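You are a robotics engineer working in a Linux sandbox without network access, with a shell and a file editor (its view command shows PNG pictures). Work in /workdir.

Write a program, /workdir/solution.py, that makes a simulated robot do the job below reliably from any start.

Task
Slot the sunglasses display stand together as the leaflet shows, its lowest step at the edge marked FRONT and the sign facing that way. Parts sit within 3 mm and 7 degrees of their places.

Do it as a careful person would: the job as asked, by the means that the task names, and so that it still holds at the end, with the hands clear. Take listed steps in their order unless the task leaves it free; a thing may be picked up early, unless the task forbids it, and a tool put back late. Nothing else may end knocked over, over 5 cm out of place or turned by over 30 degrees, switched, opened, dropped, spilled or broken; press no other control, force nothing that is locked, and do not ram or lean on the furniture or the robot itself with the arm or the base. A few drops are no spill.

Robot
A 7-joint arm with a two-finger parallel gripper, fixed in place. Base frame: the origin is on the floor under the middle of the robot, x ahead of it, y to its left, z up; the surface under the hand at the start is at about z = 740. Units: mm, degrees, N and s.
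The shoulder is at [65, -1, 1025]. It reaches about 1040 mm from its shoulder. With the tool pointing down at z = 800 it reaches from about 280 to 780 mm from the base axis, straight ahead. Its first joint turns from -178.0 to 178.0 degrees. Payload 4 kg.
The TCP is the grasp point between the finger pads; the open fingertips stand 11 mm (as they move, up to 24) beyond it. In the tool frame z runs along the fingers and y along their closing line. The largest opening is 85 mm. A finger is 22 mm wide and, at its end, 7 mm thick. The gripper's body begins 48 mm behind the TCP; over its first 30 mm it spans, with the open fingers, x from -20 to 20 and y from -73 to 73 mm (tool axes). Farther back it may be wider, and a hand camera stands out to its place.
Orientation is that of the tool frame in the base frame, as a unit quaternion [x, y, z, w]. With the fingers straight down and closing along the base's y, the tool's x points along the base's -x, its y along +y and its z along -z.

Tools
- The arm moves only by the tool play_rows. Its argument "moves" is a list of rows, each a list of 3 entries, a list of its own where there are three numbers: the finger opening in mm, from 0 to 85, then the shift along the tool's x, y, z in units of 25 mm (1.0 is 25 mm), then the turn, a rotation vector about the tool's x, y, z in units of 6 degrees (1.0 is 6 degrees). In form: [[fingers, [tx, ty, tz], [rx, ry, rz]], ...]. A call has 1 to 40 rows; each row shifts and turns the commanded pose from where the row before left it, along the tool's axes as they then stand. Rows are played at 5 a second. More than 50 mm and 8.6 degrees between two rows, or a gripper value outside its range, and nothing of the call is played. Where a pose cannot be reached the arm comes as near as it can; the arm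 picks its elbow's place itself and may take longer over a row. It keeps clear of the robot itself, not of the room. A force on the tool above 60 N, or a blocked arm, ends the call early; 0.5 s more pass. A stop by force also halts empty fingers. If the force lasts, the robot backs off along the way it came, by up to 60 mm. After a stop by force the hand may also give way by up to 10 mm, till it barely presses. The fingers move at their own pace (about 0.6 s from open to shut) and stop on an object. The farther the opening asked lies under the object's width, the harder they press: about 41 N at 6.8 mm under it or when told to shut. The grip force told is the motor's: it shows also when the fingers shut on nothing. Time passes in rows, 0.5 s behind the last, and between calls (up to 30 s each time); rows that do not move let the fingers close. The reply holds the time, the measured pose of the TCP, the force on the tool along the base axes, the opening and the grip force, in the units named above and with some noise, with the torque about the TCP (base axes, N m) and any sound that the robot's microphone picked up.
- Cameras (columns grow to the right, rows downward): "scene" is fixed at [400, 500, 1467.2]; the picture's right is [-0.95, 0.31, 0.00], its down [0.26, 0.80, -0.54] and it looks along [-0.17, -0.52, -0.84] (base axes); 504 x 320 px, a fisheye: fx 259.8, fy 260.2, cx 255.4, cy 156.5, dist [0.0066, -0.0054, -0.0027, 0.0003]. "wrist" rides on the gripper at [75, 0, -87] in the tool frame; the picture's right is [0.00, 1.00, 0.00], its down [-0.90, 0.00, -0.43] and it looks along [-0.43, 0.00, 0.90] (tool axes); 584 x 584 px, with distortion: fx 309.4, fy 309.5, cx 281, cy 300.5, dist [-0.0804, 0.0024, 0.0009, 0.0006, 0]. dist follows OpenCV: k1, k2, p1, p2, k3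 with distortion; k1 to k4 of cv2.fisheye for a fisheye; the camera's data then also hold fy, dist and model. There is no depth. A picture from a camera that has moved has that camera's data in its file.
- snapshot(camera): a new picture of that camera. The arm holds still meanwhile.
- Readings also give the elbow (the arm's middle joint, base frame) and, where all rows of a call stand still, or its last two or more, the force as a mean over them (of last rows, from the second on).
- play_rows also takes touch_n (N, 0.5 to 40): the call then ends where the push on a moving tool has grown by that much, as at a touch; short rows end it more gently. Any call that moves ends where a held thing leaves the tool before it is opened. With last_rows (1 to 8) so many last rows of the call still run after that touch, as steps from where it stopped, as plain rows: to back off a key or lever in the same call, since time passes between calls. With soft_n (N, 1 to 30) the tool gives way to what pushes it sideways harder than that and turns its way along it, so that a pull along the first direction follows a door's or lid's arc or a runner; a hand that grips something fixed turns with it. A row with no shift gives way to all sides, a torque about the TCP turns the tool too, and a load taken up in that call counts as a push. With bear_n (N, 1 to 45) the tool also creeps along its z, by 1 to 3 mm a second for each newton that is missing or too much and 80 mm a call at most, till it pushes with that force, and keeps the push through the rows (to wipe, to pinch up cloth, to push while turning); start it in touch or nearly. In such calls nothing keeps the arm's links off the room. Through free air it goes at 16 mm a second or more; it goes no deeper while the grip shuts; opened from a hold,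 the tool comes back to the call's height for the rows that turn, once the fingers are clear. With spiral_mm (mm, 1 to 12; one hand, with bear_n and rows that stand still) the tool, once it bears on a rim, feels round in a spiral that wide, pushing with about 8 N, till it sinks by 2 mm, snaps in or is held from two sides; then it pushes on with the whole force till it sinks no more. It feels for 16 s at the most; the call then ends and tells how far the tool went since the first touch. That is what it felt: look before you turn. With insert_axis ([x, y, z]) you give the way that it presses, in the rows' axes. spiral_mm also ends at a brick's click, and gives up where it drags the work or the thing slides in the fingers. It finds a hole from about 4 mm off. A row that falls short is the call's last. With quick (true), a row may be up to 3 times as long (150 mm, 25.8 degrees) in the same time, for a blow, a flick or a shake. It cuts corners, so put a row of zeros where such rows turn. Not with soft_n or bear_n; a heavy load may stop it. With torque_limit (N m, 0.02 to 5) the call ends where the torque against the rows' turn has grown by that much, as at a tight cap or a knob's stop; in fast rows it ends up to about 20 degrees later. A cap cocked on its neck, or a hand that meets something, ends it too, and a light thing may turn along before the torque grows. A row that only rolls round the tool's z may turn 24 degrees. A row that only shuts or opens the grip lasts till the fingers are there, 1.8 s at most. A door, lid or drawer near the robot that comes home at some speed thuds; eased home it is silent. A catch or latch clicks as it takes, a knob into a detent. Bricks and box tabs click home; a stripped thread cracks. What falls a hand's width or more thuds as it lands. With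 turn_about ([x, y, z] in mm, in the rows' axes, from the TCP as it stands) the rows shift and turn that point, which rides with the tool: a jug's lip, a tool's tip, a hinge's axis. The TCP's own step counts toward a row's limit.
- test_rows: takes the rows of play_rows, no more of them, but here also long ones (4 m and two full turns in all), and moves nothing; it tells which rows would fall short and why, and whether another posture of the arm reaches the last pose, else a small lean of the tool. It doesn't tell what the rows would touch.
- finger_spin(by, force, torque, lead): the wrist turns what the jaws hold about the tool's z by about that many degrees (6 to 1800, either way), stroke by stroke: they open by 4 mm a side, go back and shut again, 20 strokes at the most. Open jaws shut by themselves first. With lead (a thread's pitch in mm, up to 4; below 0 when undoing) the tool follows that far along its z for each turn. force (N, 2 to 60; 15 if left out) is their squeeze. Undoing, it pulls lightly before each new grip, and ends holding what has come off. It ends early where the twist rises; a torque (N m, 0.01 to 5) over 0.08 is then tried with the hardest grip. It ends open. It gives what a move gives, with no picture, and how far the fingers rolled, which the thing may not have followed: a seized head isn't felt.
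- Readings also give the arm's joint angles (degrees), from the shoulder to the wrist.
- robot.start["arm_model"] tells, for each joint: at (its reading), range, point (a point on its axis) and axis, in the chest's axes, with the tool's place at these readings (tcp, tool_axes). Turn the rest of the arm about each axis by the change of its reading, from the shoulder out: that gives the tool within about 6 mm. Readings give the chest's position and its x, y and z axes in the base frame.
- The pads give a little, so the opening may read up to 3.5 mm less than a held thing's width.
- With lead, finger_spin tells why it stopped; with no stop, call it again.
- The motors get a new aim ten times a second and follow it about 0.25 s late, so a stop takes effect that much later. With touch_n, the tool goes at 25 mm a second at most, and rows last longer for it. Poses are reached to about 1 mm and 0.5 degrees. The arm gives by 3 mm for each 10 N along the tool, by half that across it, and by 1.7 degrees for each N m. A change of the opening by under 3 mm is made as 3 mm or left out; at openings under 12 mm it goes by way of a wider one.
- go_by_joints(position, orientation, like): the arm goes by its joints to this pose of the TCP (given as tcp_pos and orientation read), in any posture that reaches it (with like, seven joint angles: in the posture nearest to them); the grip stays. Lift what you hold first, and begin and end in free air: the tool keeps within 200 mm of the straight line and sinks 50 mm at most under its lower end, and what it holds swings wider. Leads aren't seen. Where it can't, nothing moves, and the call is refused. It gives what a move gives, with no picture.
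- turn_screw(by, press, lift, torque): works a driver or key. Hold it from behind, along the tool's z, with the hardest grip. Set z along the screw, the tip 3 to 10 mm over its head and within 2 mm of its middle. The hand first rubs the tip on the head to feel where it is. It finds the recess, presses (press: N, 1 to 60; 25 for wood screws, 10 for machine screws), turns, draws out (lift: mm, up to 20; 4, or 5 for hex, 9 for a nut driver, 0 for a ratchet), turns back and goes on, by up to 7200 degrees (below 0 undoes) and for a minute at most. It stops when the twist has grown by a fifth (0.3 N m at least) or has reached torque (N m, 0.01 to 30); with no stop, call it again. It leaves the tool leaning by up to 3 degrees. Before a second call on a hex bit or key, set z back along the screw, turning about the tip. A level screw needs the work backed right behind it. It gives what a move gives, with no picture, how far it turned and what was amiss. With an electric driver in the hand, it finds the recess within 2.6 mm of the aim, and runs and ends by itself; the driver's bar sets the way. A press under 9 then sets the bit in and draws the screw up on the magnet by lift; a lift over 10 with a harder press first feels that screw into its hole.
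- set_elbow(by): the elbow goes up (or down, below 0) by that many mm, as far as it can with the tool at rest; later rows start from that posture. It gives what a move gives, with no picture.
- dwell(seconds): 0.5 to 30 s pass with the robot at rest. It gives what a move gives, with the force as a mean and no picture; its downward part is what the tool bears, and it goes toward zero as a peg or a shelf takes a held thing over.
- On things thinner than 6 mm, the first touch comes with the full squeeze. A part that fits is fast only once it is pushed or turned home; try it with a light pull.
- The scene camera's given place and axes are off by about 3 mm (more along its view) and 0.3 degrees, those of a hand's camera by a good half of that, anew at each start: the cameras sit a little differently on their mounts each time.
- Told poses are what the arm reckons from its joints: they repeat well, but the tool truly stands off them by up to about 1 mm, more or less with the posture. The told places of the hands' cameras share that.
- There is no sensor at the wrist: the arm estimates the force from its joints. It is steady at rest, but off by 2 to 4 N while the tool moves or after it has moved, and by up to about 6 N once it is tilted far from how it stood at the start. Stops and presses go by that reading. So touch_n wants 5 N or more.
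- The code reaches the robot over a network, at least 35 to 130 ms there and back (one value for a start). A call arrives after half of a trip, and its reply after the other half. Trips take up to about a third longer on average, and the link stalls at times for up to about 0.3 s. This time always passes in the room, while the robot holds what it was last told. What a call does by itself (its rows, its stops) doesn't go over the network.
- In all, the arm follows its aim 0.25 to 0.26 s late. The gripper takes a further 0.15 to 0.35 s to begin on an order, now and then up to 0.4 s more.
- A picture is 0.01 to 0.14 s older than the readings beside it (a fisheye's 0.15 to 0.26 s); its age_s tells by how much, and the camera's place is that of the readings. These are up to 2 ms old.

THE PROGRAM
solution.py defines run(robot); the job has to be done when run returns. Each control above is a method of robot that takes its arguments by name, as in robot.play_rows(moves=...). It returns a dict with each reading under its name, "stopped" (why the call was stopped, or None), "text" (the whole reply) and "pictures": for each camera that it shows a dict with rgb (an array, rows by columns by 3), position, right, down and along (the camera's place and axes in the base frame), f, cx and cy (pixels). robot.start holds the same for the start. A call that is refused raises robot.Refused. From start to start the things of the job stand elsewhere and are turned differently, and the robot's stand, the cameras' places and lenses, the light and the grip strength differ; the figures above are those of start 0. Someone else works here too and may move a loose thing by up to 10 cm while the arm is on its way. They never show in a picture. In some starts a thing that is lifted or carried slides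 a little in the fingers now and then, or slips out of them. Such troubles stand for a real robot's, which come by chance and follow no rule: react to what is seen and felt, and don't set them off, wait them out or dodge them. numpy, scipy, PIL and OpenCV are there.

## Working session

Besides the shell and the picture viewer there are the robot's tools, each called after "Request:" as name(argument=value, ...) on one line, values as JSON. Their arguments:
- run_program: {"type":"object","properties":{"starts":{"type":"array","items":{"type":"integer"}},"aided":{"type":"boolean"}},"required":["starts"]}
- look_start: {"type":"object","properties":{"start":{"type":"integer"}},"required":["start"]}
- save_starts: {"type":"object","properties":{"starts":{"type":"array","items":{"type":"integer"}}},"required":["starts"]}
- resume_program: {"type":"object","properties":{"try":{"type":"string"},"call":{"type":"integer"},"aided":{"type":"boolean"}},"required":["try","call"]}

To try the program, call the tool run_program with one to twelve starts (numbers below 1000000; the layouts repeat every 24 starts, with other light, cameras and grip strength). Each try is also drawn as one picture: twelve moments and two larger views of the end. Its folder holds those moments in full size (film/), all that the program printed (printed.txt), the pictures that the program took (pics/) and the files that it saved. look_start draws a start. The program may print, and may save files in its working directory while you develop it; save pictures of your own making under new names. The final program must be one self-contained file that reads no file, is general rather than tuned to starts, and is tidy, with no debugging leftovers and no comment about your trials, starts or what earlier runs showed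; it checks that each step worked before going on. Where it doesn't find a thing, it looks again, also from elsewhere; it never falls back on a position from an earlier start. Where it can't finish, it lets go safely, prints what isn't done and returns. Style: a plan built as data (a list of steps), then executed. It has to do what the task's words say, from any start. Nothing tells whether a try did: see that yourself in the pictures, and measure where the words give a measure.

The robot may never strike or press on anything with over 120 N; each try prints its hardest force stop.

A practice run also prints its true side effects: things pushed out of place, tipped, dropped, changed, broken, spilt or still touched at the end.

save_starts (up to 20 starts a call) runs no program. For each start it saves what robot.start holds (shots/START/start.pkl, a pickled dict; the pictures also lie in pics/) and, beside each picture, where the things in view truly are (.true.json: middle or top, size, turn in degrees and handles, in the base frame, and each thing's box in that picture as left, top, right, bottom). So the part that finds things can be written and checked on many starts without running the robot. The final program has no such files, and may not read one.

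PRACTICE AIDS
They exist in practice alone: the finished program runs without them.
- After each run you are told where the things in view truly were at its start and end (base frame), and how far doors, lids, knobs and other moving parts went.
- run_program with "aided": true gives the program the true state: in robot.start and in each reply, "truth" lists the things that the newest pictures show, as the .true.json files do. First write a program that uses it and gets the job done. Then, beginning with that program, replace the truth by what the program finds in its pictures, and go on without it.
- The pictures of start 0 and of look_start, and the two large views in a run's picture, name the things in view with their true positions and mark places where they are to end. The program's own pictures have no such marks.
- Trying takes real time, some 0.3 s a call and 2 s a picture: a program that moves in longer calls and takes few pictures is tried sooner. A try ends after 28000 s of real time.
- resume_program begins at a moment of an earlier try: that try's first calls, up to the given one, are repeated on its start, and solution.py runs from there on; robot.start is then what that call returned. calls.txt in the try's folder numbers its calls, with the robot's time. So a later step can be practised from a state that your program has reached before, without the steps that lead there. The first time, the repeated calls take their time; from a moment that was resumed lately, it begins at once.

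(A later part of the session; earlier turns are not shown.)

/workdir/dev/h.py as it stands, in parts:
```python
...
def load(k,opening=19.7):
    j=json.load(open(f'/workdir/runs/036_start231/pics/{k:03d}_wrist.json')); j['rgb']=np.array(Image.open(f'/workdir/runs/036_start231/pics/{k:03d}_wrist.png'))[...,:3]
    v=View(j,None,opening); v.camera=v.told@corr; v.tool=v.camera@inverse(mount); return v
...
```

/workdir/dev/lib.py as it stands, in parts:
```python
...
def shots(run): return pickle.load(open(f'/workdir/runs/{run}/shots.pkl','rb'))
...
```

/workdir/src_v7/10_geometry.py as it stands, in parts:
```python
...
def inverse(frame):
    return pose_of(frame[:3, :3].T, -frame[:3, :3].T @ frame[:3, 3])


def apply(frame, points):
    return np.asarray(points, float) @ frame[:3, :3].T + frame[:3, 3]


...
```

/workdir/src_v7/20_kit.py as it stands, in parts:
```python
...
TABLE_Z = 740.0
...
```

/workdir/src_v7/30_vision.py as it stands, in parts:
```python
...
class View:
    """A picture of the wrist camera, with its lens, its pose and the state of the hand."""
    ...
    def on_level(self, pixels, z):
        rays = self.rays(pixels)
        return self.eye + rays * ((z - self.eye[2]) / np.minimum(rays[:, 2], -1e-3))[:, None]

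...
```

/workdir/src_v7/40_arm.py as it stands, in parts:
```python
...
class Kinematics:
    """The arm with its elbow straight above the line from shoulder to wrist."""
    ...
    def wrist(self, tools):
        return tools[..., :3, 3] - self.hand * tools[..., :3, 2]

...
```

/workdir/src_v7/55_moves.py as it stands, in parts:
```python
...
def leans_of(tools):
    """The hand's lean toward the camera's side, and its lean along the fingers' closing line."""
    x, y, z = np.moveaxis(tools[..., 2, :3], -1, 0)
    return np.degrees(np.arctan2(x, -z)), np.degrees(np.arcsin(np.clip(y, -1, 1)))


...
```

View /workdir/dev/a.png

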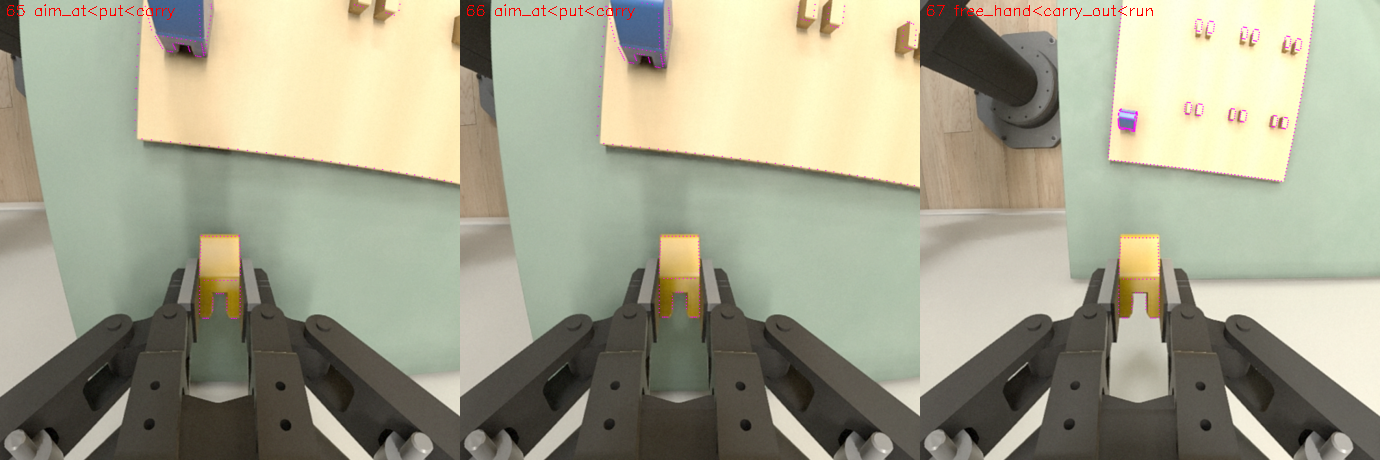

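```bash
cd /workdir/dev; cat lib.py | head -60; sed -n 1,200p debug.py | head -120
```

```text
import glob,pickle,json,sys,time
exec('\n\n'.join(open(f).read() for f in sorted(glob.glob('/workdir/src/*.py'))))
def shots(run): return pickle.load(open(f'/workdir/runs/{run}/shots.pkl','rb'))
def draw(view,items,scale=3,crop=None,gamma=0.75):
    im=(255*(view.rgb[...,::-1]/255.)**gamma).astype('u1')
    im=cv2.resize(im,None,fx=scale,fy=scale,interpolation=cv2.INTER_CUBIC)
    allp=[]
    for it in items:
        shape,place=it[:2]; others=it[2] if len(it)>2 else []
        P=apply(place,shape.points); seen=view.unhidden(P,[(shape,place,-.15)]+others)
        for u in view.project(P[seen]):
            allp.append(u); cv2.circle(im,tuple(np.rint(((u+.5)*scale-.5)*16).astype(int)),16,(255,0,255),-1,cv2.LINE_AA,4)
    if crop=='auto' and allp:
        a=np.array(allp); crop=(*np.maximum(a.min(0)-15,0),*(a.max(0)+15))
    if crop is not None and crop!='auto':
        c=(np.array(crop)*scale).astype(int); im=im[c[1]:c[3],c[0]:c[2]]
    return im
def tile(ims,cols,path='/workdir/dev/a.png'):
    H=max(i.shape[0] for i in ims);W=max(i.shape[1] for i in ims)
    ims=[np.pad(i,((0,H-i.shape[0]),(0,W-i.shape[1]),(0,0))) for i in ims]
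    while len(ims)%cols: ims.append(ims[0]*0)
    cv2.imwrite(path,np.vstack([np.hstack(ims[k:k+cols]) for k in range(0,len(ims),cols)]))
np.set_printoptions(precision=2,suppress=True,linewidth=170)
def views(run,idx=None):
    out=[]
    for s in shots(run):
        if 'wrist' in s['pictures']:
            v=View(s['pictures']['wrist']); v.tool=v.told@inverse(MOUNT); v.opening=s.get('grip',85.2); out.append(v)
    return out if idx is None else [out[i] for i in idx]
def handof(v,m=3): return (hand_shape(round(v.opening)),v.camera@inverse(MOUNT),m)
def fitpart(shape,place,vs,doubt,others=[],search=True):
    c=pose(shape.middle)
    f=lambda x: place@c@pose(x[:3],x[3:6])@inverse(c)
    m=align([(v,shape,[handof(v)]+others) for v in vs],lambda x:[inverse(v.camera)@f(x) for v in vs],doubt,search)
    return f(m.values),m
def calib(vs,place):
    f=lambda x: place@pose(x[:3],(0,0,x[3]))
    def model(x): return [inverse(v.told@pose(x[4:7],x[7:10])@pose(x[10+6*i:13+6*i],x[13+6*i:16+6*i]))@f(x) for i,v in enumerate(vs)]
    m=align([(v,BASE,[handof(v)]) for v in vs],lambda x:model(np.r_[x,np.zeros(6*len(vs))]),[3,3,1,1,2,2,2,.2,.2,.2])
    x0=np.r_[m.values,np.zeros(6*len(vs))]
    m=align([(v,BASE,[handof(v)]) for v in vs],lambda x:model(x0+x),[3,3,1,1,2,2,2,.2,.2,.2]+[.2,.2,.2,.02,.02,.02]*len(vs),False)
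    x=x0+m.values
    return f(x),x,m
def calibrated(run,idx,B):
    vs=views(run); P,x,m=calib([vs[i] for i in idx],B)
    for v in vs: v.camera=v.told@pose(x[4:7],x[7:10])
    return vs,P
def edge_report(shape,items,normal=Y,minn=6):
    acc={}
    for v,place,others in items:
        t=Trace(v,shape,place,[handof(v)]+others,5)
        if not len(t.points): continue
        miss,w=t.nearest(np.zeros(len(t.points)))
        idx=[np.flatnonzero((shape.points==p).all(1))[0] for p in t.points]
        for i,k in enumerate(idx):
            p,tg=shape.points[k],shape.tangents[k]
            n=np.cross(normal,tg)
            if np.linalg.norm(n)<.9 or abs(miss[i])>3 or w[i]<.4: continue
            if np.abs(n).max()<.999: continue
            ax=np.abs(n).argmax(); n=np.eye(3)[ax]


# ================= development wrapper (not part of the final program)
import pickle, sys, time, traceback
np.set_printoptions(precision=2,suppress=True,linewidth=200)
_LOG=[]; _SHOTS=[]; _B=[None]
_NAMES={id(v):k for k,v in list(globals().items()) if isinstance(v,Shape)}
def _who(d=2,n=3):
    out=[]; f=sys._getframe(d)
    while f and len(out)<n:
        if not f.f_code.co_name.startswith(('_','<')): out.append(f.f_code.co_name)
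        f=f.f_back
    return '<'.join(out)
def _log(*a): _LOG.append(f"{_B[0].arm.reading['clock'] if _B[0] else 0:6.1f} "+' '.join(str(x) for x in a))
def _wrap(cls,name,after,before=None):
    old=getattr(cls,name)
    def _new(self,*a,**k):
        if before: before(self,*a,**k)
        t=time.process_time(); r=old(self,*a,**k); t=time.process_time()-t
        after(self,r,*a,**k)
        if t>3: _log('  slow',name,round(t,1))
        return r
    setattr(cls,name,_new)
def _a_look(self,v):
    sc=_B[0].scene; v.index=len(_SHOTS)
    th=[(_NAMES[id(t.shape)],t.place,t.kind.name if t.kind else '',t in sc.loose) for t in [*sc.fixtures.values(),*sc.loose,*sc.built.values()]]
    _SHOTS.append(dict(tag=_who(),rgb=v.rgb.astype('u1'),camera=v.camera,tool=v.tool,opening=v.opening,things=th,load=(_NAMES[id(sc.load.shape)],sc.load.hold) if sc.load else None,truth=_T[0],extent=sc.table_extent))
    _log(f'look#{v.index}',_who())
_T=[None]
_wrap(Arm,'look',_a_look)
def _a_play(self,r,poses,**o):
    rd=self.reading
    if r or o or _who(2,4).count('lower') or rd.get('sound') or 'sound' in rd['text']:
        _log('  play',_who(2,3),len(poses),(r or '')[:70],'z %.1f'%self.tool[2,3],'aim %.1f'%poses[-1][2,3],'F',rd['force'],'w',self.opening,rd['finger_force'],[l for l in rd['text'].split('\n') if 'sound' in l or 'heard' in l])
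_wrap(Arm,'play',_a_play)
_wrap(Arm,'grip',lambda s,r,o:_log('  grip',o,'->',s.opening,s.reading['finger_force']))
def _a_move(s,r,*a,**k):
    if abs(s.reading['joint angles'][2])>45: _log('  q3',s.reading['joint angles'],_who())
_wrap(Arm,'move',_a_move)
_wrap(Arm,'reach',lambda s,r,g,*a:r or _log('  NOT REACHED',_who(),np.round(gap(s.tool,g),1),s.tool[:3,3],g[:3,3],s.joints,s.model.joints(g),s.reading['text'].split('\n')[-1][:150]))
_wrap(Arm,'swing',lambda s,r,g,*a:_log('  swing' if r else '  NO SWING',_who(2,1),np.round(gap(s.tool,g),1),s.joints.round(),'' if r else s.model.joints(g).round()))
_wrap(Arm,'follow',lambda s,r,p:_log('  went',len(p),s.tool[:3,3].round(),'q',np.round(s.reading['joint angles']),'w',s.opening))
_wrap(Surveyor,'measure',lambda s,m,things,views,*a,**k:_who(2,1) not in ('settle_rest','plate_places') and _log('  fit',_who(2,1),_NAMES[id(things[0].shape)],len(things),m.values,round(m.points),round(m.share,2),round(m.worst,2),'ok' if m.good else 'BAD'))
_wrap(Surveyor,'calibrate',lambda s,r:_log('  calib',s.arm.correction[:3,3],turn_of(s.arm.correction),s.scene.base.place[:3,3],round(yaw_of(s.scene.base.place[:,0]),1)))
_wrap(Surveyor,'survey',lambda s,r:_log('  survey',[(n,t.place[:2,3].round().tolist(),round(yaw_of(t.place[:,0]))) for n,t in s.scene.fixtures.items()][2:],[(t.kind.name,t.middle.round().tolist()) for t in s.scene.loose],s.scene.table_extent.round().ravel()))
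_wrap(Surveyor,'settle_rest',lambda s,r,rest,v,b:_log('  settle',rest.kind.name,r,rest.middle.round(1),'up',rest.place[2,:3]))
_wrap(Surveyor,'settle_plate',lambda s,r,rest,b:_log('  settle',rest.kind.name,r,rest.middle.round(1),'up',rest.place[2,:3]))
_wrap(Surveyor,'plate_places',lambda s,r,p,v,g:_log('  plate_places',p.kind.name,len(v),[round(float(x),2) for x,_ in r[:3]],*((apply(r[0][1],p.shape.middle).round(1),r[0][1][2,:3]) if r else ())))
_wrap(Surveyor,'shows_home',lambda s,r,p,v:r or _log('  NOT shown home',p.step.name,len(v)))
_wrap(Surveyor,'unwind',lambda s,r:_log('UNWOUND',np.round(s.arm.reading['joint angles'])),lambda s:_log('unwinding',np.round(s.arm.reading['joint angles'])))
_wrap(Builder,'graze',lambda s,r,g:_log('  grazed z %.1f'%s.arm.tool[2,3],s.arm.reading['force']))
_wrap(Scene,'path',lambda *a,**k:None)
def _a_tr(s,r,part,step):
    if not r: return _log('no transfer',step.name)
    g,lift,spot,tip=r
    if gap(tip,pose())[1]>1: _log('TIP',turn_of(tip))
    _log('transfer',step.name,'lean',np.round(leans_of(part.place@g.hand)),'>',np.round(leans_of(spot.place@g.hand)),'w',g.width,g.opening,'tcp in part',g.hand[:3,3].round(),'lift',lift.round(),'to','ROUGH' if spot.rough else 'stand' if spot.step else 'holder' if spot.entry else 'table',spot.place[:3,3].round(),'up',spot.place[2,:3].round(1))
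_wrap(Planner,'transfer',_a_tr)
_wrap(Builder,'reach_for',lambda s,r,*a:_log('  took',r))
_H=[None]
def _a_hold(s,r,part,v):
    e=part.hold@inverse(_H[0]); c=pose(10*Z); e=inverse(c)@e@c; _log('  hold',e[:3,3],turn_of(e))
_wrap(Builder,'measure_hold',_a_hold,lambda s,part,v:_H.__setitem__(0,part.hold))
_fit=fit
def fit(*a,**k):
    r=_fit(*a,**k)
    if 'measure_hold' in _who(1,2): _log('  fit hold',r[1].values,round(r[1].points),round(r[1].share,2),round(r[1].worst,2))
    return r
_wrap(Builder,'lower',lambda s,r,home,spot:_log('  lower',r,'above home %.1f'%(s.arm.tool[2,3]-home[2,3])))
_wrap(Builder,'accept',lambda s,r,part,step:_log('DONE',step.name))
_wrap(Builder,'__init__',lambda s,r,robot:_B.__setitem__(0,s))
if 'PLAN_upto' in globals():
    _co=Builder.carry_out; Builder.carry_out=lambda s,plan:_co(s,plan[:PLAN_upto])
if 'PLAN_skew' in globals():
    _SK=set(); _put=Builder.put; _lower=Builder.lower; _N=STAND_NUDGES
    def _skewed(self,part,spot):
        global STAND_NUDGES
        if spot.step and part.shape is REST and spot.step.name not in _SK:
            _SK.add(spot.step.name); r=np.random.default_rng(int(abs(self.arm.tool[0,3]*1000))%100000)
            STAND_NUDGES=((r.choice((-1,1))*r.uniform(3.2,6),0),); Builder.lower=lambda *a:_lower(*a) or True; _log('SKEWED',STAND_NUDGES)
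        try: return _put(self,part,spot)
        finally: STAND_NUDGES=_N; Builder.lower=_lower
    Builder.put=_skewed
_wrap(Surveyor,'sticks_out',lambda s,r,p,v:r and _log('  STICKS OUT',p.step.name,v.index))
_follow=Arm.follow
def _dropping(self,path):
    b=_B[0]; k=len(b.scene.built)
    if b.scene.load and k in _DROPS and gap(self.aim,path[-1])[0]>40:
        _DROPS.remove(k); r=np.random.default_rng(int(abs(self.tool[0,3]*1000))%100000+k)
        pts=[self.aim]+path; L=np.cumsum([0]+[gap(a,c)[0] for a,c in zip(pts,pts[1:])]); u=r.uniform(0.05,0.95)*L[-1]; i=np.searchsorted(L,u)
        at=between(pts[i-1],pts[i],(u-L[i-1])/(L[i]-L[i-1])); tilt=r.normal(0,1,3)*(4,4,0)
        at=shifted(at,6*Z)@pose(turn=tilt); _follow(self,path[:i-1]+[at]); self.order=min(b.scene.load.grasp.width+14,85)
        d=unit(pts[i][:3,3]-pts[i-1][:3,3]+1e-3)*(1,1,0)
        self.play([shifted(at,d*s) for s in (0,0,6,14,20)])
        self.grip(0); _log('DROPPED at',self.tool[:3,3].round(),'%.2f'%(u/L[-1])); raise Trouble('dropped for practice')
    return _follow(self,path)
Arm.follow=_dropping
_ti=Trouble.__init__
def _tinit(self,*a): _ti(self,*a); _log('TROUBLE',_who(2,4),*a)
Trouble.__init__=_tinit
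_run=run
def run(robot):
    snap=robot.snapshot
    def _snap(**k):
        r=snap(**k); _T[0]=r.get('truth'); return r
    robot.snapshot=_snap
    try: _run(robot)
    except BaseException: _log('CRASH',traceback.format_exc()); raise
    finally:
        _log('END',len(_B[0].scene.built))
        open('log.txt','w').write('\n'.join(_LOG)+'\n'); pickle.dump(_SHOTS,open('shots.pkl','wb'))
```

View /workdir/runs/041_start240/film.png

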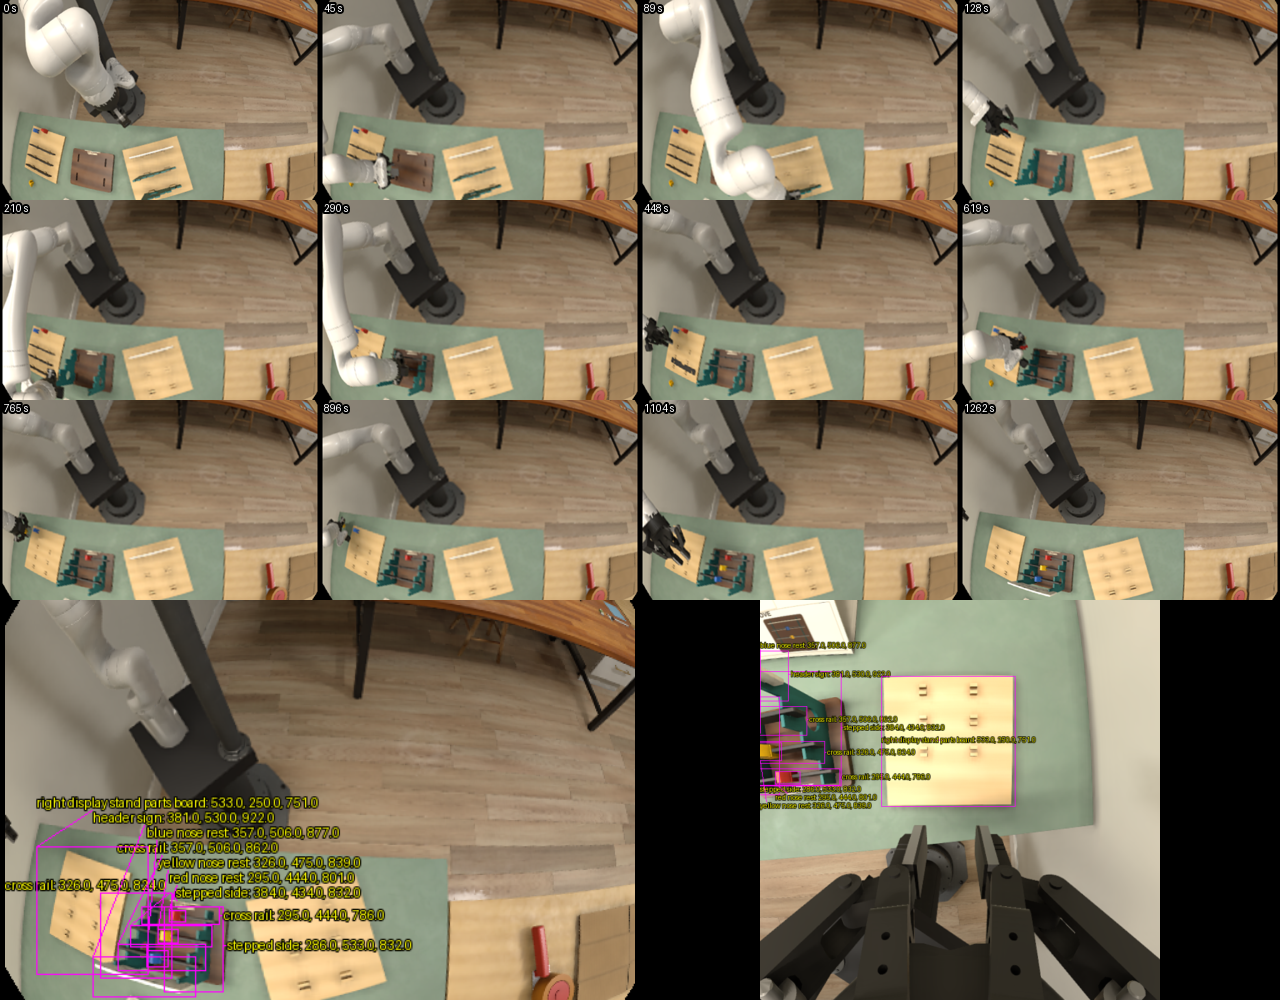

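```bash
cd /workdir; cat > solution.py <<'E'
import numpy as np, cv2
def run(robot):
    def show(r): print(r['clock'], r['tcp_pos'], r['joint angles'], r['elbow'], r['force'], r['stopped'])
    show(robot.start); print(robot.start['text'])
    from scipy.spatial.transform import Rotation
    R=Rotation.from_quat(robot.start['orientation']).as_matrix()
    up=R.T@np.array([0,0,70/15])/25
    r=robot.play_rows(moves=[[0,up.tolist(),[0,0,0]]]*15,touch_n=12); show(r); print(r['text'])
    robot.snapshot(camera='scene')
    show(robot.dwell(seconds=1))
E
```

```text
(no output)
```

Request:
resume_program(try="041_start240", call=481)

```text
start 240: the program ran to its end; ended at 729 s after 3 calls; force stops 0; side effects: display rest yellow is still touched; picture: runs/042_start240/film.png
truly, at the start (base frame, mm): stepped side middle [103.0, 675.0, 838.0], turned -116.0 degrees; stepped side middle [138.0, 747.0, 838.0], turned -116.0 degrees; cross rail middle [519.0, 239.0, 767.0], turned -51.0 degrees; red nose rest middle [447.0, 171.0, 772.0], turned 33.0 degrees; cross rail middle [564.0, 275.0, 767.0], turned -51.0 degrees; yellow nose rest middle [722.0, 335.0, 750.0], turned 13.0 degrees; cross rail middle [609.0, 312.0, 767.0], turned -51.0 degrees; blue nose rest middle [501.0, 130.0, 772.0], turned -53.0 degrees; header sign middle [66.0, 598.0, 785.0], turned -26.0 degrees; left display stand parts board middle [101.0, 670.0, 757.0], turned -26.0 degrees; display base middle [335.0, 484.0, 749.0], turned -45.0 degrees
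truly, at the end (base frame, mm): stepped side middle [286.0, 533.0, 832.0], turned -45.0 degrees; stepped side middle [385.0, 434.0, 832.0], turned -45.0 degrees; cross rail middle [296.0, 444.0, 786.0], turned -45.0 degrees; red nose rest middle [295.0, 445.0, 801.0], turned 135.0 degrees; cross rail middle [327.0, 475.0, 824.0], turned -45.0 degrees; yellow nose rest middle [593.0, 58.0, 982.0], turned 137.0 degrees; cross rail middle [144.0, 868.0, 750.0], turned 51.0 degrees; blue nose rest middle [500.0, 129.0, 772.0], turned -53.0 degrees; header sign middle [66.0, 598.0, 785.0], turned -26.0 degrees; right display stand parts board middle [533.0, 250.0, 751.0], turned -51.0 degrees
723.2 [596.2, 53.9, 930.7] [-6.5, 42.7, -15.7, 67.6, 2.6, 77.3, 128.9] [340.9, -38.0, 1334.9] [0.1, -0.6, -0.3] None
clock: 723.2
tcp_pos: [596.2, 53.9, 930.7]
orientation: [0.378, 0.921, 0.037, -0.082]
force: [0.1, -0.6, -0.3]
ft_torque: [0.03, 0.03, -0.03]
grip_width: 19.9
finger_force: 41.5
joint angles: [-6.5, 42.7, -15.7, 67.6, 2.6, 77.3, 128.9]
elbow: [340.9, -38.0, 1334.9]
joints allow a turn about the tool's z of: [340.0, -80.0]
chest position: [0.0, 0.0, 1024.6]
chest axes: [[1.0, 0.0, 0.0], [0.0, 1.0, 0.0], [0.0, 0.0, 1.0]]
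727.0 [597.0, 53.2, 1001.0] [-6.3, 40.1, -16.3, 59.1, 2.3, 88.2, 128.3] [328.0, -35.0, 1347.8] [-1.7, -0.6, 0.6] None
clock: 727.0
tcp_pos: [597.0, 53.2, 1001.0]
orientation: [0.378, 0.921, 0.037, -0.082]
force: [-1.7, -0.6, 0.6]
ft_torque: [-0.06, -0.18, -0.12]
grip_width: 19.9
finger_force: 41.7
joint angles: [-6.3, 40.1, -16.3, 59.1, 2.3, 88.2, 128.3]
elbow: [328.0, -35.0, 1347.8]
joints allow a turn about the tool's z of: [340.0, -70.0]
the forearm leant on something, up to 14 N
chest position: [-0.1, 0.0, 1024.6]
chest axes: [[1.0, 0.0, 0.0001], [0.0, 1.0, 0.0], [-0.0001, 0.0, 1.0]]
728.8 [597.0, 53.1, 1000.5] [-6.3, 40.2, -16.3, 59.1, 2.3, 88.1, 128.3] [328.0, -35.0, 1347.8] [-1.4, 0.2, -0.5] None
```

```bash
cd /workdir; ls runs/042_start240 runs/042_start240/pics runs/042_start240/film; grep -l "leant" -r runs/*/printed.txt runs/*/log.txt | head; grep -n "WALL\|wall" src/*.py
```

```text
runs/042_start240:
calls.txt
film
film.png
pics
printed.txt
solution.py

runs/042_start240/film:
00_0s.png
01_45s.png
02_67s.png
03_102s.png
04_142s.png
05_189s.png
06_260s.png
07_323s.png
08_450s.png
09_617s.png
10_686s.png
11_729s.png

runs/042_start240/pics:
535_scene.json
535_scene.png
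runs/042_start240/printed.txt
src/50_scene.py:7:WALL = Shape([], [box((0, 300), (-1500, 1500), (-300, 1500))])
src/60_survey.py:147:                self.find_wall([view])
src/60_survey.py:168:    def find_wall(self, views):
src/60_survey.py:169:        """The table stands against a wall at its right, so the arm keeps to this side of it."""
src/60_survey.py:176:        scene.fixtures["wall"] = Thing(WALL, scene.table_frame @ pose(X * (scene.table_extent[1, 0] - 10)))
src/60_survey.py:208:                    self.find_wall([view])
```

View /workdir/runs/042_start240/film.png

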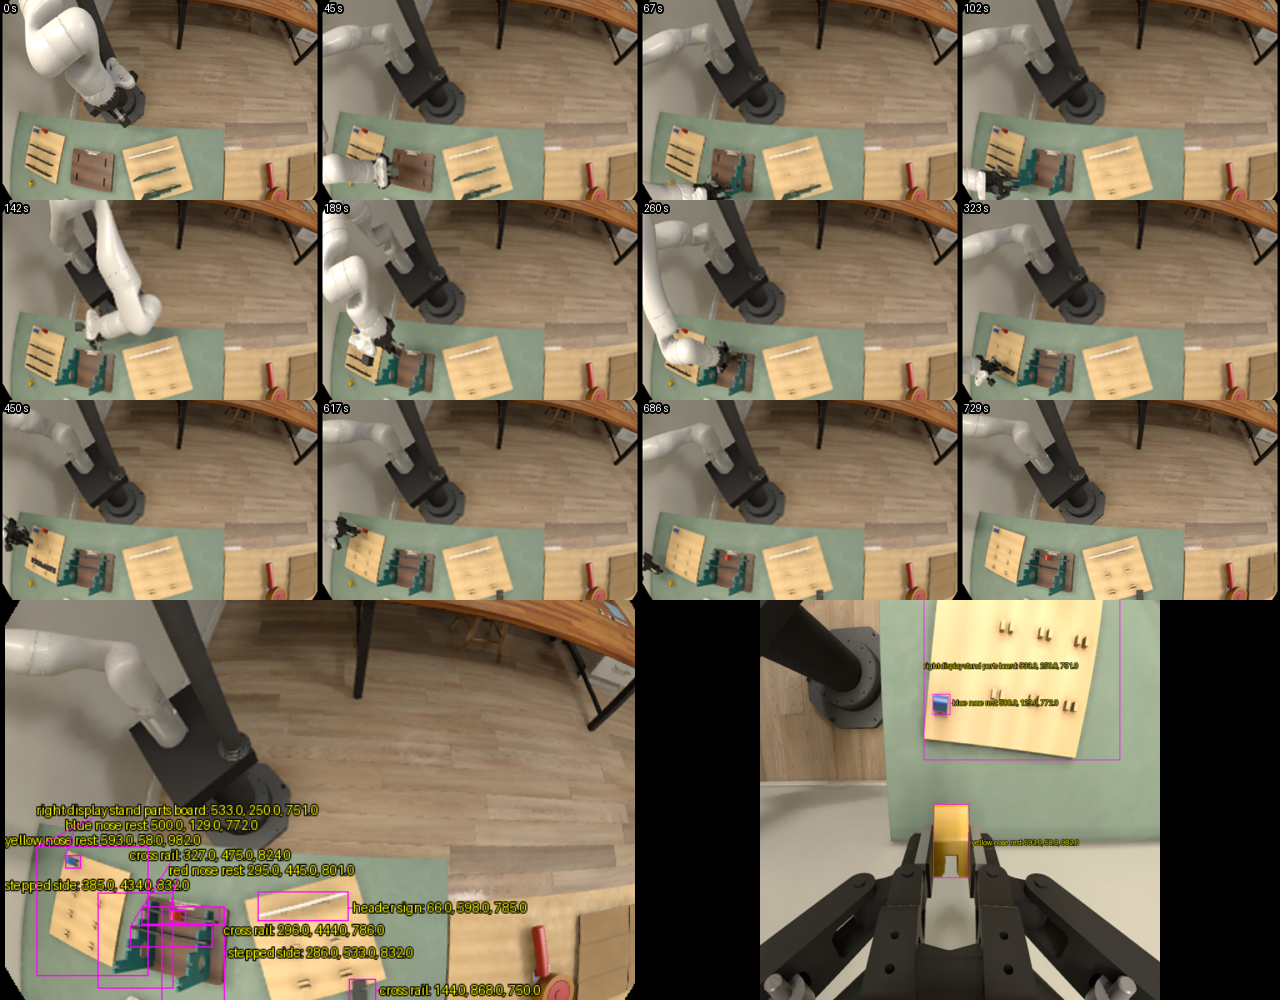

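```bash
cd /workdir/dev; cat > w1.py <<'E'
from lib import *
S=shots('041_start240')
st=pickle.load(open(sorted(glob.glob('/workdir/shots/*/start.pkl'))[0],'rb'))
K=Kinematics(st); print(K.hand,K.upper,K.fore)
for i in (65,66,67):
    s=S[i]; wall=[p for n,p,_,_ in s['things'] if n=='WALL'][0]
    print(i,apply(inverse(wall),K.wrist(s['tool'])),apply(inverse(wall),s['tool'][:3,3]),leans_of(s['tool']),s['extent'].ravel())
s=S[67]
cv2.imwrite('a.png',cv2.resize(s['rgb'][...,::-1],None,fx=1.5,fy=1.5))
E
python3 w1.py; sed -n 1,60p ../src/30_vision.py; sed -n 120,215p ../src/60_survey.py
```

```text
309.5008077533886 420.83200923884107 314.453382872565
65 [ -66.64 -119.38  357.43] [ -99.69 -120.39   49.7 ] (np.float64(6.129944129036122), np.float64(-0.17338578933016646)) [-598.56 -232.01  595.05  478.12]
66 [ -42.98 -119.81  355.38] [ -99.05 -119.76   51.  ] (np.float64(10.437392388852018), np.float64(0.03606309330459159)) [-598.56 -232.01  595.05  478.12]
67 [ -42.88 -119.5   563.82] [ -98.2  -119.76  259.3 ] (np.float64(10.297920135975271), np.float64(-0.02982825833099003)) [-598.56 -232.01  595.05  478.12]
# ---------------------------------------------------------------- pictures

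class View:
    """A picture of the wrist camera, with its lens, its pose and the state of the hand."""

    def __init__(self, picture, tool, opening):
        self.rgb = np.asarray(picture["rgb"], np.float32)
        axes = np.column_stack([picture[k] for k in ("right", "down", "along")])
        self.told = pose_of(Rotation.from_matrix(axes).as_matrix(), picture["position"])
        self.camera = self.told
        self.focal = np.array([picture["f"], picture.get("fy", picture["f"])])
        self.centre = np.array([picture["cx"], picture["cy"]])
        self.dist = np.array(picture["dist"], float)
        self.tool, self.opening = tool, opening

    @property
    def eye(self):
        return self.camera[:3, 3]

    def lens(self, local):
        """Pixels of points given in the camera's frame."""
        x, y, z = np.moveaxis(local, -1, 0)
        k1, k2, p1, p2, k3 = self.dist
        x, y = x / np.maximum(z, 1e-3), y / np.maximum(z, 1e-3)
        r2 = x * x + y * y
        gain = 1 + r2 * (k1 + r2 * (k2 + r2 * k3))
        u = x * gain + 2 * p1 * x * y + p2 * (r2 + 2 * x * x)
        v = y * gain + 2 * p2 * x * y + p1 * (r2 + 2 * y * y)
        ahead = (z > 1) & (r2 < 3.2)
        return np.where(ahead[..., None], np.stack([u, v], -1) * self.focal + self.centre, -1e4)

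    def project(self, points):
        return self.lens(apply(inverse(self.camera), points))

    def rays(self, pixels):
        """Unit directions, in base axes, through pixels."""
        matrix = np.array([[self.focal[0], 0, self.centre[0]],
                           [0, self.focal[1], self.centre[1]], [0, 0, 1]])
        plain = cv2.undistortPoints(np.asarray(pixels, float).reshape(-1, 1, 2), matrix, self.dist)
        local = np.c_[plain[:, 0], np.ones(len(plain))]
        return local / np.linalg.norm(local, axis=1, keepdims=True) @ self.camera[:3, :3].T

    def on_level(self, pixels, z):
        rays = self.rays(pixels)
        return self.eye + rays * ((z - self.eye[2]) / np.minimum(rays[:, 2], -1e-3))[:, None]

    def inside(self, pixels, border=3):
        size = np.array(self.rgb.shape[1::-1])
        return ((pixels > border) & (pixels < size - 1 - border)).all(-1)

    def sample(self, image, pixels, beyond=None):
        """Values of an image at pixels, which are an array of rows by columns by 2."""
        border = cv2.BORDER_REPLICATE if beyond is None else cv2.BORDER_CONSTANT
        return cv2.remap(image, pixels.astype(np.float32), None, cv2.INTER_LINEAR,
                         borderMode=border, borderValue=beyond or 0)

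    def unhidden(self, points, others):
        """Which points lie in the picture, clear of the other things (shape, pose, margin)."""
        seen = self.inside(self.project(points))
        for shape, place, margin in others:
                  for view in views for thing in things]
        pivot = flat(*things[0].middle, yaw_of(things[0].place[:, 0]))
        move, match = fit(sights, doubt, pivot, search)
        match.good = match.points > 12 and match.share > least
        for thing in things if match.good else ():
            thing.place = move @ thing.place
        return match

    def has_moved(self, thing, view):
        """Whether a view shows a board or the base away from its place, which it corrects otherwise."""
        match = self.measure([thing], [view], (0.7, 0.7, 0, 0, 0, 0.15), least=0.42)
        return match.points > 40 and not match.good

    # ---- the table and what stands on it

    def find_table(self):
        """Looks around from above until the base shows."""
        arm, shoulder = self.arm, self.arm.model.shoulder
        arm.order = LOOKING_OPENING
        arm.move(shifted(arm.aim, max(shoulder[2] + 55 - arm.aim[2, 3], 0) * Z))
        start = arm.model.bearing(arm.aim[:3, 3])
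        for turn in (0, 35, -35, 70, -70):
            arm.swing(hand_pose(shoulder + 380 * heading(start + turn) + 65 * Z, start + turn, 15))
            view = arm.look()
            self.palette = Palette(view)
            if self.find_base([view]):
                self.scene.table_frame = self.scene.base.place
                self.find_wall([view])
                return
        raise Trouble("the base is not in sight")

    def find_base(self, views):
        """Places the base and what is built on it; which end is FRONT is read later."""
        scene = self.scene
        places = find_patches(self.palette, views, "brown", TABLE_Z + BASE_TOP, ((-105, 105), (-88, 88)),
                              ((-125, 125), (-108, 108)), range(0, 180, 3))
        known = "base" in scene.fixtures
        if known and self.measure(scene.stand, views, (4, 4, 0, 0, 0, 1), least=0.65).good:
            return True
        for place in places:
            behind = scene.base.place[:3, 1] if known else place[:3, 3] - scene.model.shoulder
            place = place if place[:3, 1] @ behind > 0 else place @ HALF_TURN
            move = place @ inverse(scene.fixtures.setdefault("base", Thing(BASE, place)).place)
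            for thing in scene.stand:
                thing.place = move @ thing.place
            self.measure(scene.stand, views, (5, 5, 0, 0, 0, 1.5))
        return bool(places)

    def find_wall(self, views):
        """The table stands against a wall at its right, so the arm keeps to this side of it."""
        scene = self.scene
        extent = table_extent(self.palette, views, scene.table_frame)
        if scene.table_extent is not None:
            extent = np.array([np.minimum(extent[0], scene.table_extent[0]),
                               np.maximum(extent[1], scene.table_extent[1])])
        scene.table_extent = extent.clip(*EXTENT_BOUNDS)
        scene.fixtures["wall"] = Thing(WALL, scene.table_frame @ pose(X * (scene.table_extent[1, 0] - 10)))

    def find_fixtures(self, views):
        def on_table(points):
            return scene.inset(points) > 0

        scene = self.scene
        yaw = round(yaw_of(scene.table_frame[:, 0]))
        for place in find_patches(self.palette, views, "white", TABLE_Z, ((-210, 210), (0, 24)),
                                  ((-226, 226), (-24, 24)), range(yaw - 30, yaw + 31, 2), area=on_table):
            scene.fixtures["leaflet"] = Thing(LEAFLET, place)
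            self.measure([scene.fixtures["leaflet"]], views, (15, 4, 0, 0, 0, 1.5), least=0.5)
        for place in find_patches(self.palette, views, "wood", TABLE_Z + BOARD_TOP, ((-125, 125),) * 2,
                                  ((-145, 145),) * 2, range(yaw - 45, yaw + 45, 3), 2, on_table):
            left = apply(inverse(scene.table_frame), place[:3, 3])[0] < 0
            name, shape = ("side board", SIDE_BOARD) if left else ("rail board", RAIL_BOARD)
            scene.fixtures[name] = Thing(shape, place)
            self.measure([scene.fixtures[name]], views, (5, 5, 0, 0, 0, 1.5), least=0.4)

    def survey(self):
        """Looks over the table and finds all the things on it anew."""
        scene, views = self.scene, []
        self.former = scene.loose if scene.loose or scene.built else self.former
        if scene.table_frame is None:
            self.find_table()
        for spots in SURVEY:
            earlier = list(views)
            for spot in spots:
                target = apply(scene.table_frame, (*spot, 0))
                if view := self.look_at(target, 440, lambda eye: all(
                        np.linalg.norm(eye - other.eye) > 130 for other in earlier)):
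                    views.append(view)
                    self.find_wall([view])
            self.find_things(views)
            if not self.calibrated:
                self.calibrate()
                for view in views:
                    view.camera = view.told @ self.arm.correction
                self.find_things(views)
            for name, part in reversed(list(scene.built.items())):
```

View /workdir/dev/a.png

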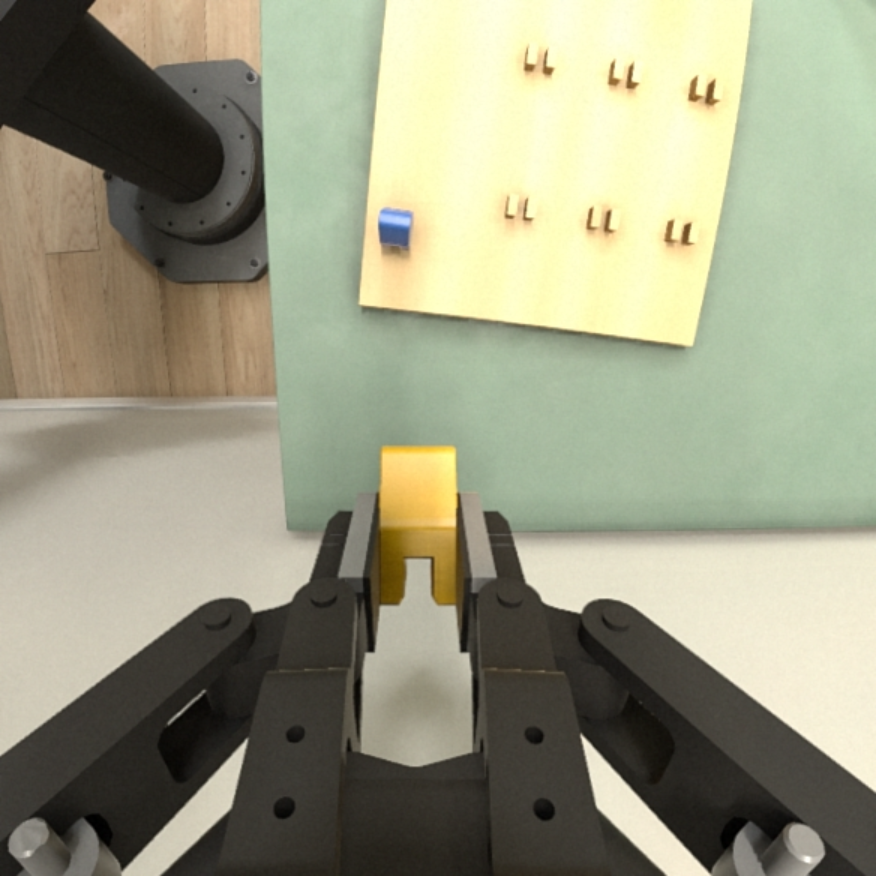

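```bash
cd /workdir/dev; sed -n 60,140p lib.py | grep -n "def \|View" ; cat > w2.py <<'E'
from lib import *
S=shots('041_start240'); s=S[67]
j=json.load(open(sorted(glob.glob('/workdir/runs/041_start240/pics/*wrist.json'))[67])); print(j.keys())
v=View(dict(j,rgb=s['rgb']),s['tool'],s['opening']); v.camera=s['camera']
wall=[p for n,p,_,_ in s['things'] if n=='WALL'][0]
for px,z in (((60,398),0),((200,396),0),((60,409),60),((60,409),80),((60,409),100),((330,531),TABLE_Z),((700,530),TABLE_Z)):
    print(px,z,apply(inverse(wall),v.on_level(np.array([px])/1.5,z)))
E
python3 w2.py; grep -n "HAND_BULK\|def hand_hull" -A6 ../src/20_kit.py | head -60; grep -n "def clearance" -A22 ../src/*.py;  grep -n "def nearness" -A16 ../src/*.py
```

```text
6:def tagged(run):
9:        v=View(dict(_P0,rgb=s['rgb']),s['tool'],s['opening']); v.camera=s['camera']; v.tag=s['tag']; v.extra=s; out.append(v)
11:def startof(s): return pickle.load(open(f'/workdir/shots/{s}/start.pkl','rb'))
12:def truthof(s):
17:def startview(s):
18:    st=startof(s); return View(st['pictures']['wrist'],pose_of(Rotation.from_quat(st['orientation']).as_matrix(),st['tcp_pos']),85.)
19:def truth_scene(s,upto=0):
38:def show(run,idx,cols=3,size=500,overlay=True,crop=None):
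46:def scene_of(run,v):
57:def eyes_of(run,v):
59:def simulate(sc,step,part,tool):
dict_keys(['position', 'right', 'down', 'along', 'f', 'cx', 'cy', 'fy', 'dist', 'model', 'age_s'])
(60, 398) 0 [[    3.16 -1027.81  -740.  ]]
(200, 396) 0 [[   2.8  -655.65 -740.  ]]
(60, 409) 60 [[  20.91 -983.24 -680.  ]]
(60, 409) 80 [[  17.51 -966.57 -660.  ]]
(60, 409) 100 [[  14.1 -949.9 -640. ]]
(330, 531) 740.0 [[  10.36 -195.42    0.  ]]
(700, 530) 740.0 [[ 10.61 122.26   0.  ]]
163:HAND_BULK = [drum(43, (-78, -90)), drum(55, (-81, -110)), drum(50, (-110, -350)),
164-             apply(MOUNT, box((-26, 26), (-26, 26), (-34, 4))),
165-             box((30, 85), (-26, 26), (-150, -105)), box((30, 90), (-52, 52), (-215, -150))]
166-
167-
168-@functools.cache
169:def hand_hull(opening):
170-    """The whole hand, with its camera and the wrist behind it."""
171:    return Shape([], hand_shape(opening).solids + HAND_BULK)
../src/10_geometry.py:180:def clearance(shape, place, others, limit, least=-np.inf):
../src/10_geometry.py-181-    """The room between a shape and other things (shape, pose), exact between least and limit."""
../src/10_geometry.py-182-    for other, where in others:
../src/10_geometry.py-183-        if limit < least:
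../src/10_geometry.py-184-            break
../src/10_geometry.py-185-        relative = inverse(where) @ place
../src/10_geometry.py-186-        middle = apply(relative, shape.middle)
../src/10_geometry.py-187-        if np.linalg.norm(middle - middle.clip(other.low, other.high)) < shape.radius + limit:
../src/10_geometry.py-188-            limit = other.nearness(apply(relative, shape.skin), limit)
../src/10_geometry.py-189-            limit = shape.nearness(apply(inverse(relative), other.skin), limit)
../src/10_geometry.py-190-    return limit
../src/10_geometry.py:145:    def nearness(self, points, limit):
../src/10_geometry.py-146-        """The least distance of any of the points from the shape, up to the limit."""
../src/10_geometry.py-147-        near = points[((points > self.low - limit) & (points < self.high + limit)).all(1)]
../src/10_geometry.py-148-        return min(self.distance(near).min(), limit) if len(near) else limit
../src/10_geometry.py-149-
../src/10_geometry.py-150-    def heights(self, points):
../src/10_geometry.py-151-        return np.tensordot(points, self.faces[..., :3], (-1, -1)) + self.faces[..., 3]
../src/10_geometry.py-152-
../src/10_geometry.py-153-    def distance(self, points):
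../src/10_geometry.py-154-        """How far points lie outside the shape, at least; below 0 inside."""
../src/10_geometry.py-155-        return self.heights(points).max(-1).min(-1)
../src/10_geometry.py-156-
../src/10_geometry.py-157-    def hides(self, points, eye, margin):
../src/10_geometry.py-158-        """Which points are hidden from the eye by the shape, grown by the margin."""
../src/10_geometry.py-159-        start, end = self.heights(points) - margin, self.heights(eye) - margin
../src/10_geometry.py-160-        cut = start / np.where(np.abs(start - end) < 1e-9, 1e-9, start - end)
../src/10_geometry.py-161-        enters = np.where(start > 0, np.where(end > 0, 2.0, cut), 0.0).max(-1)
```

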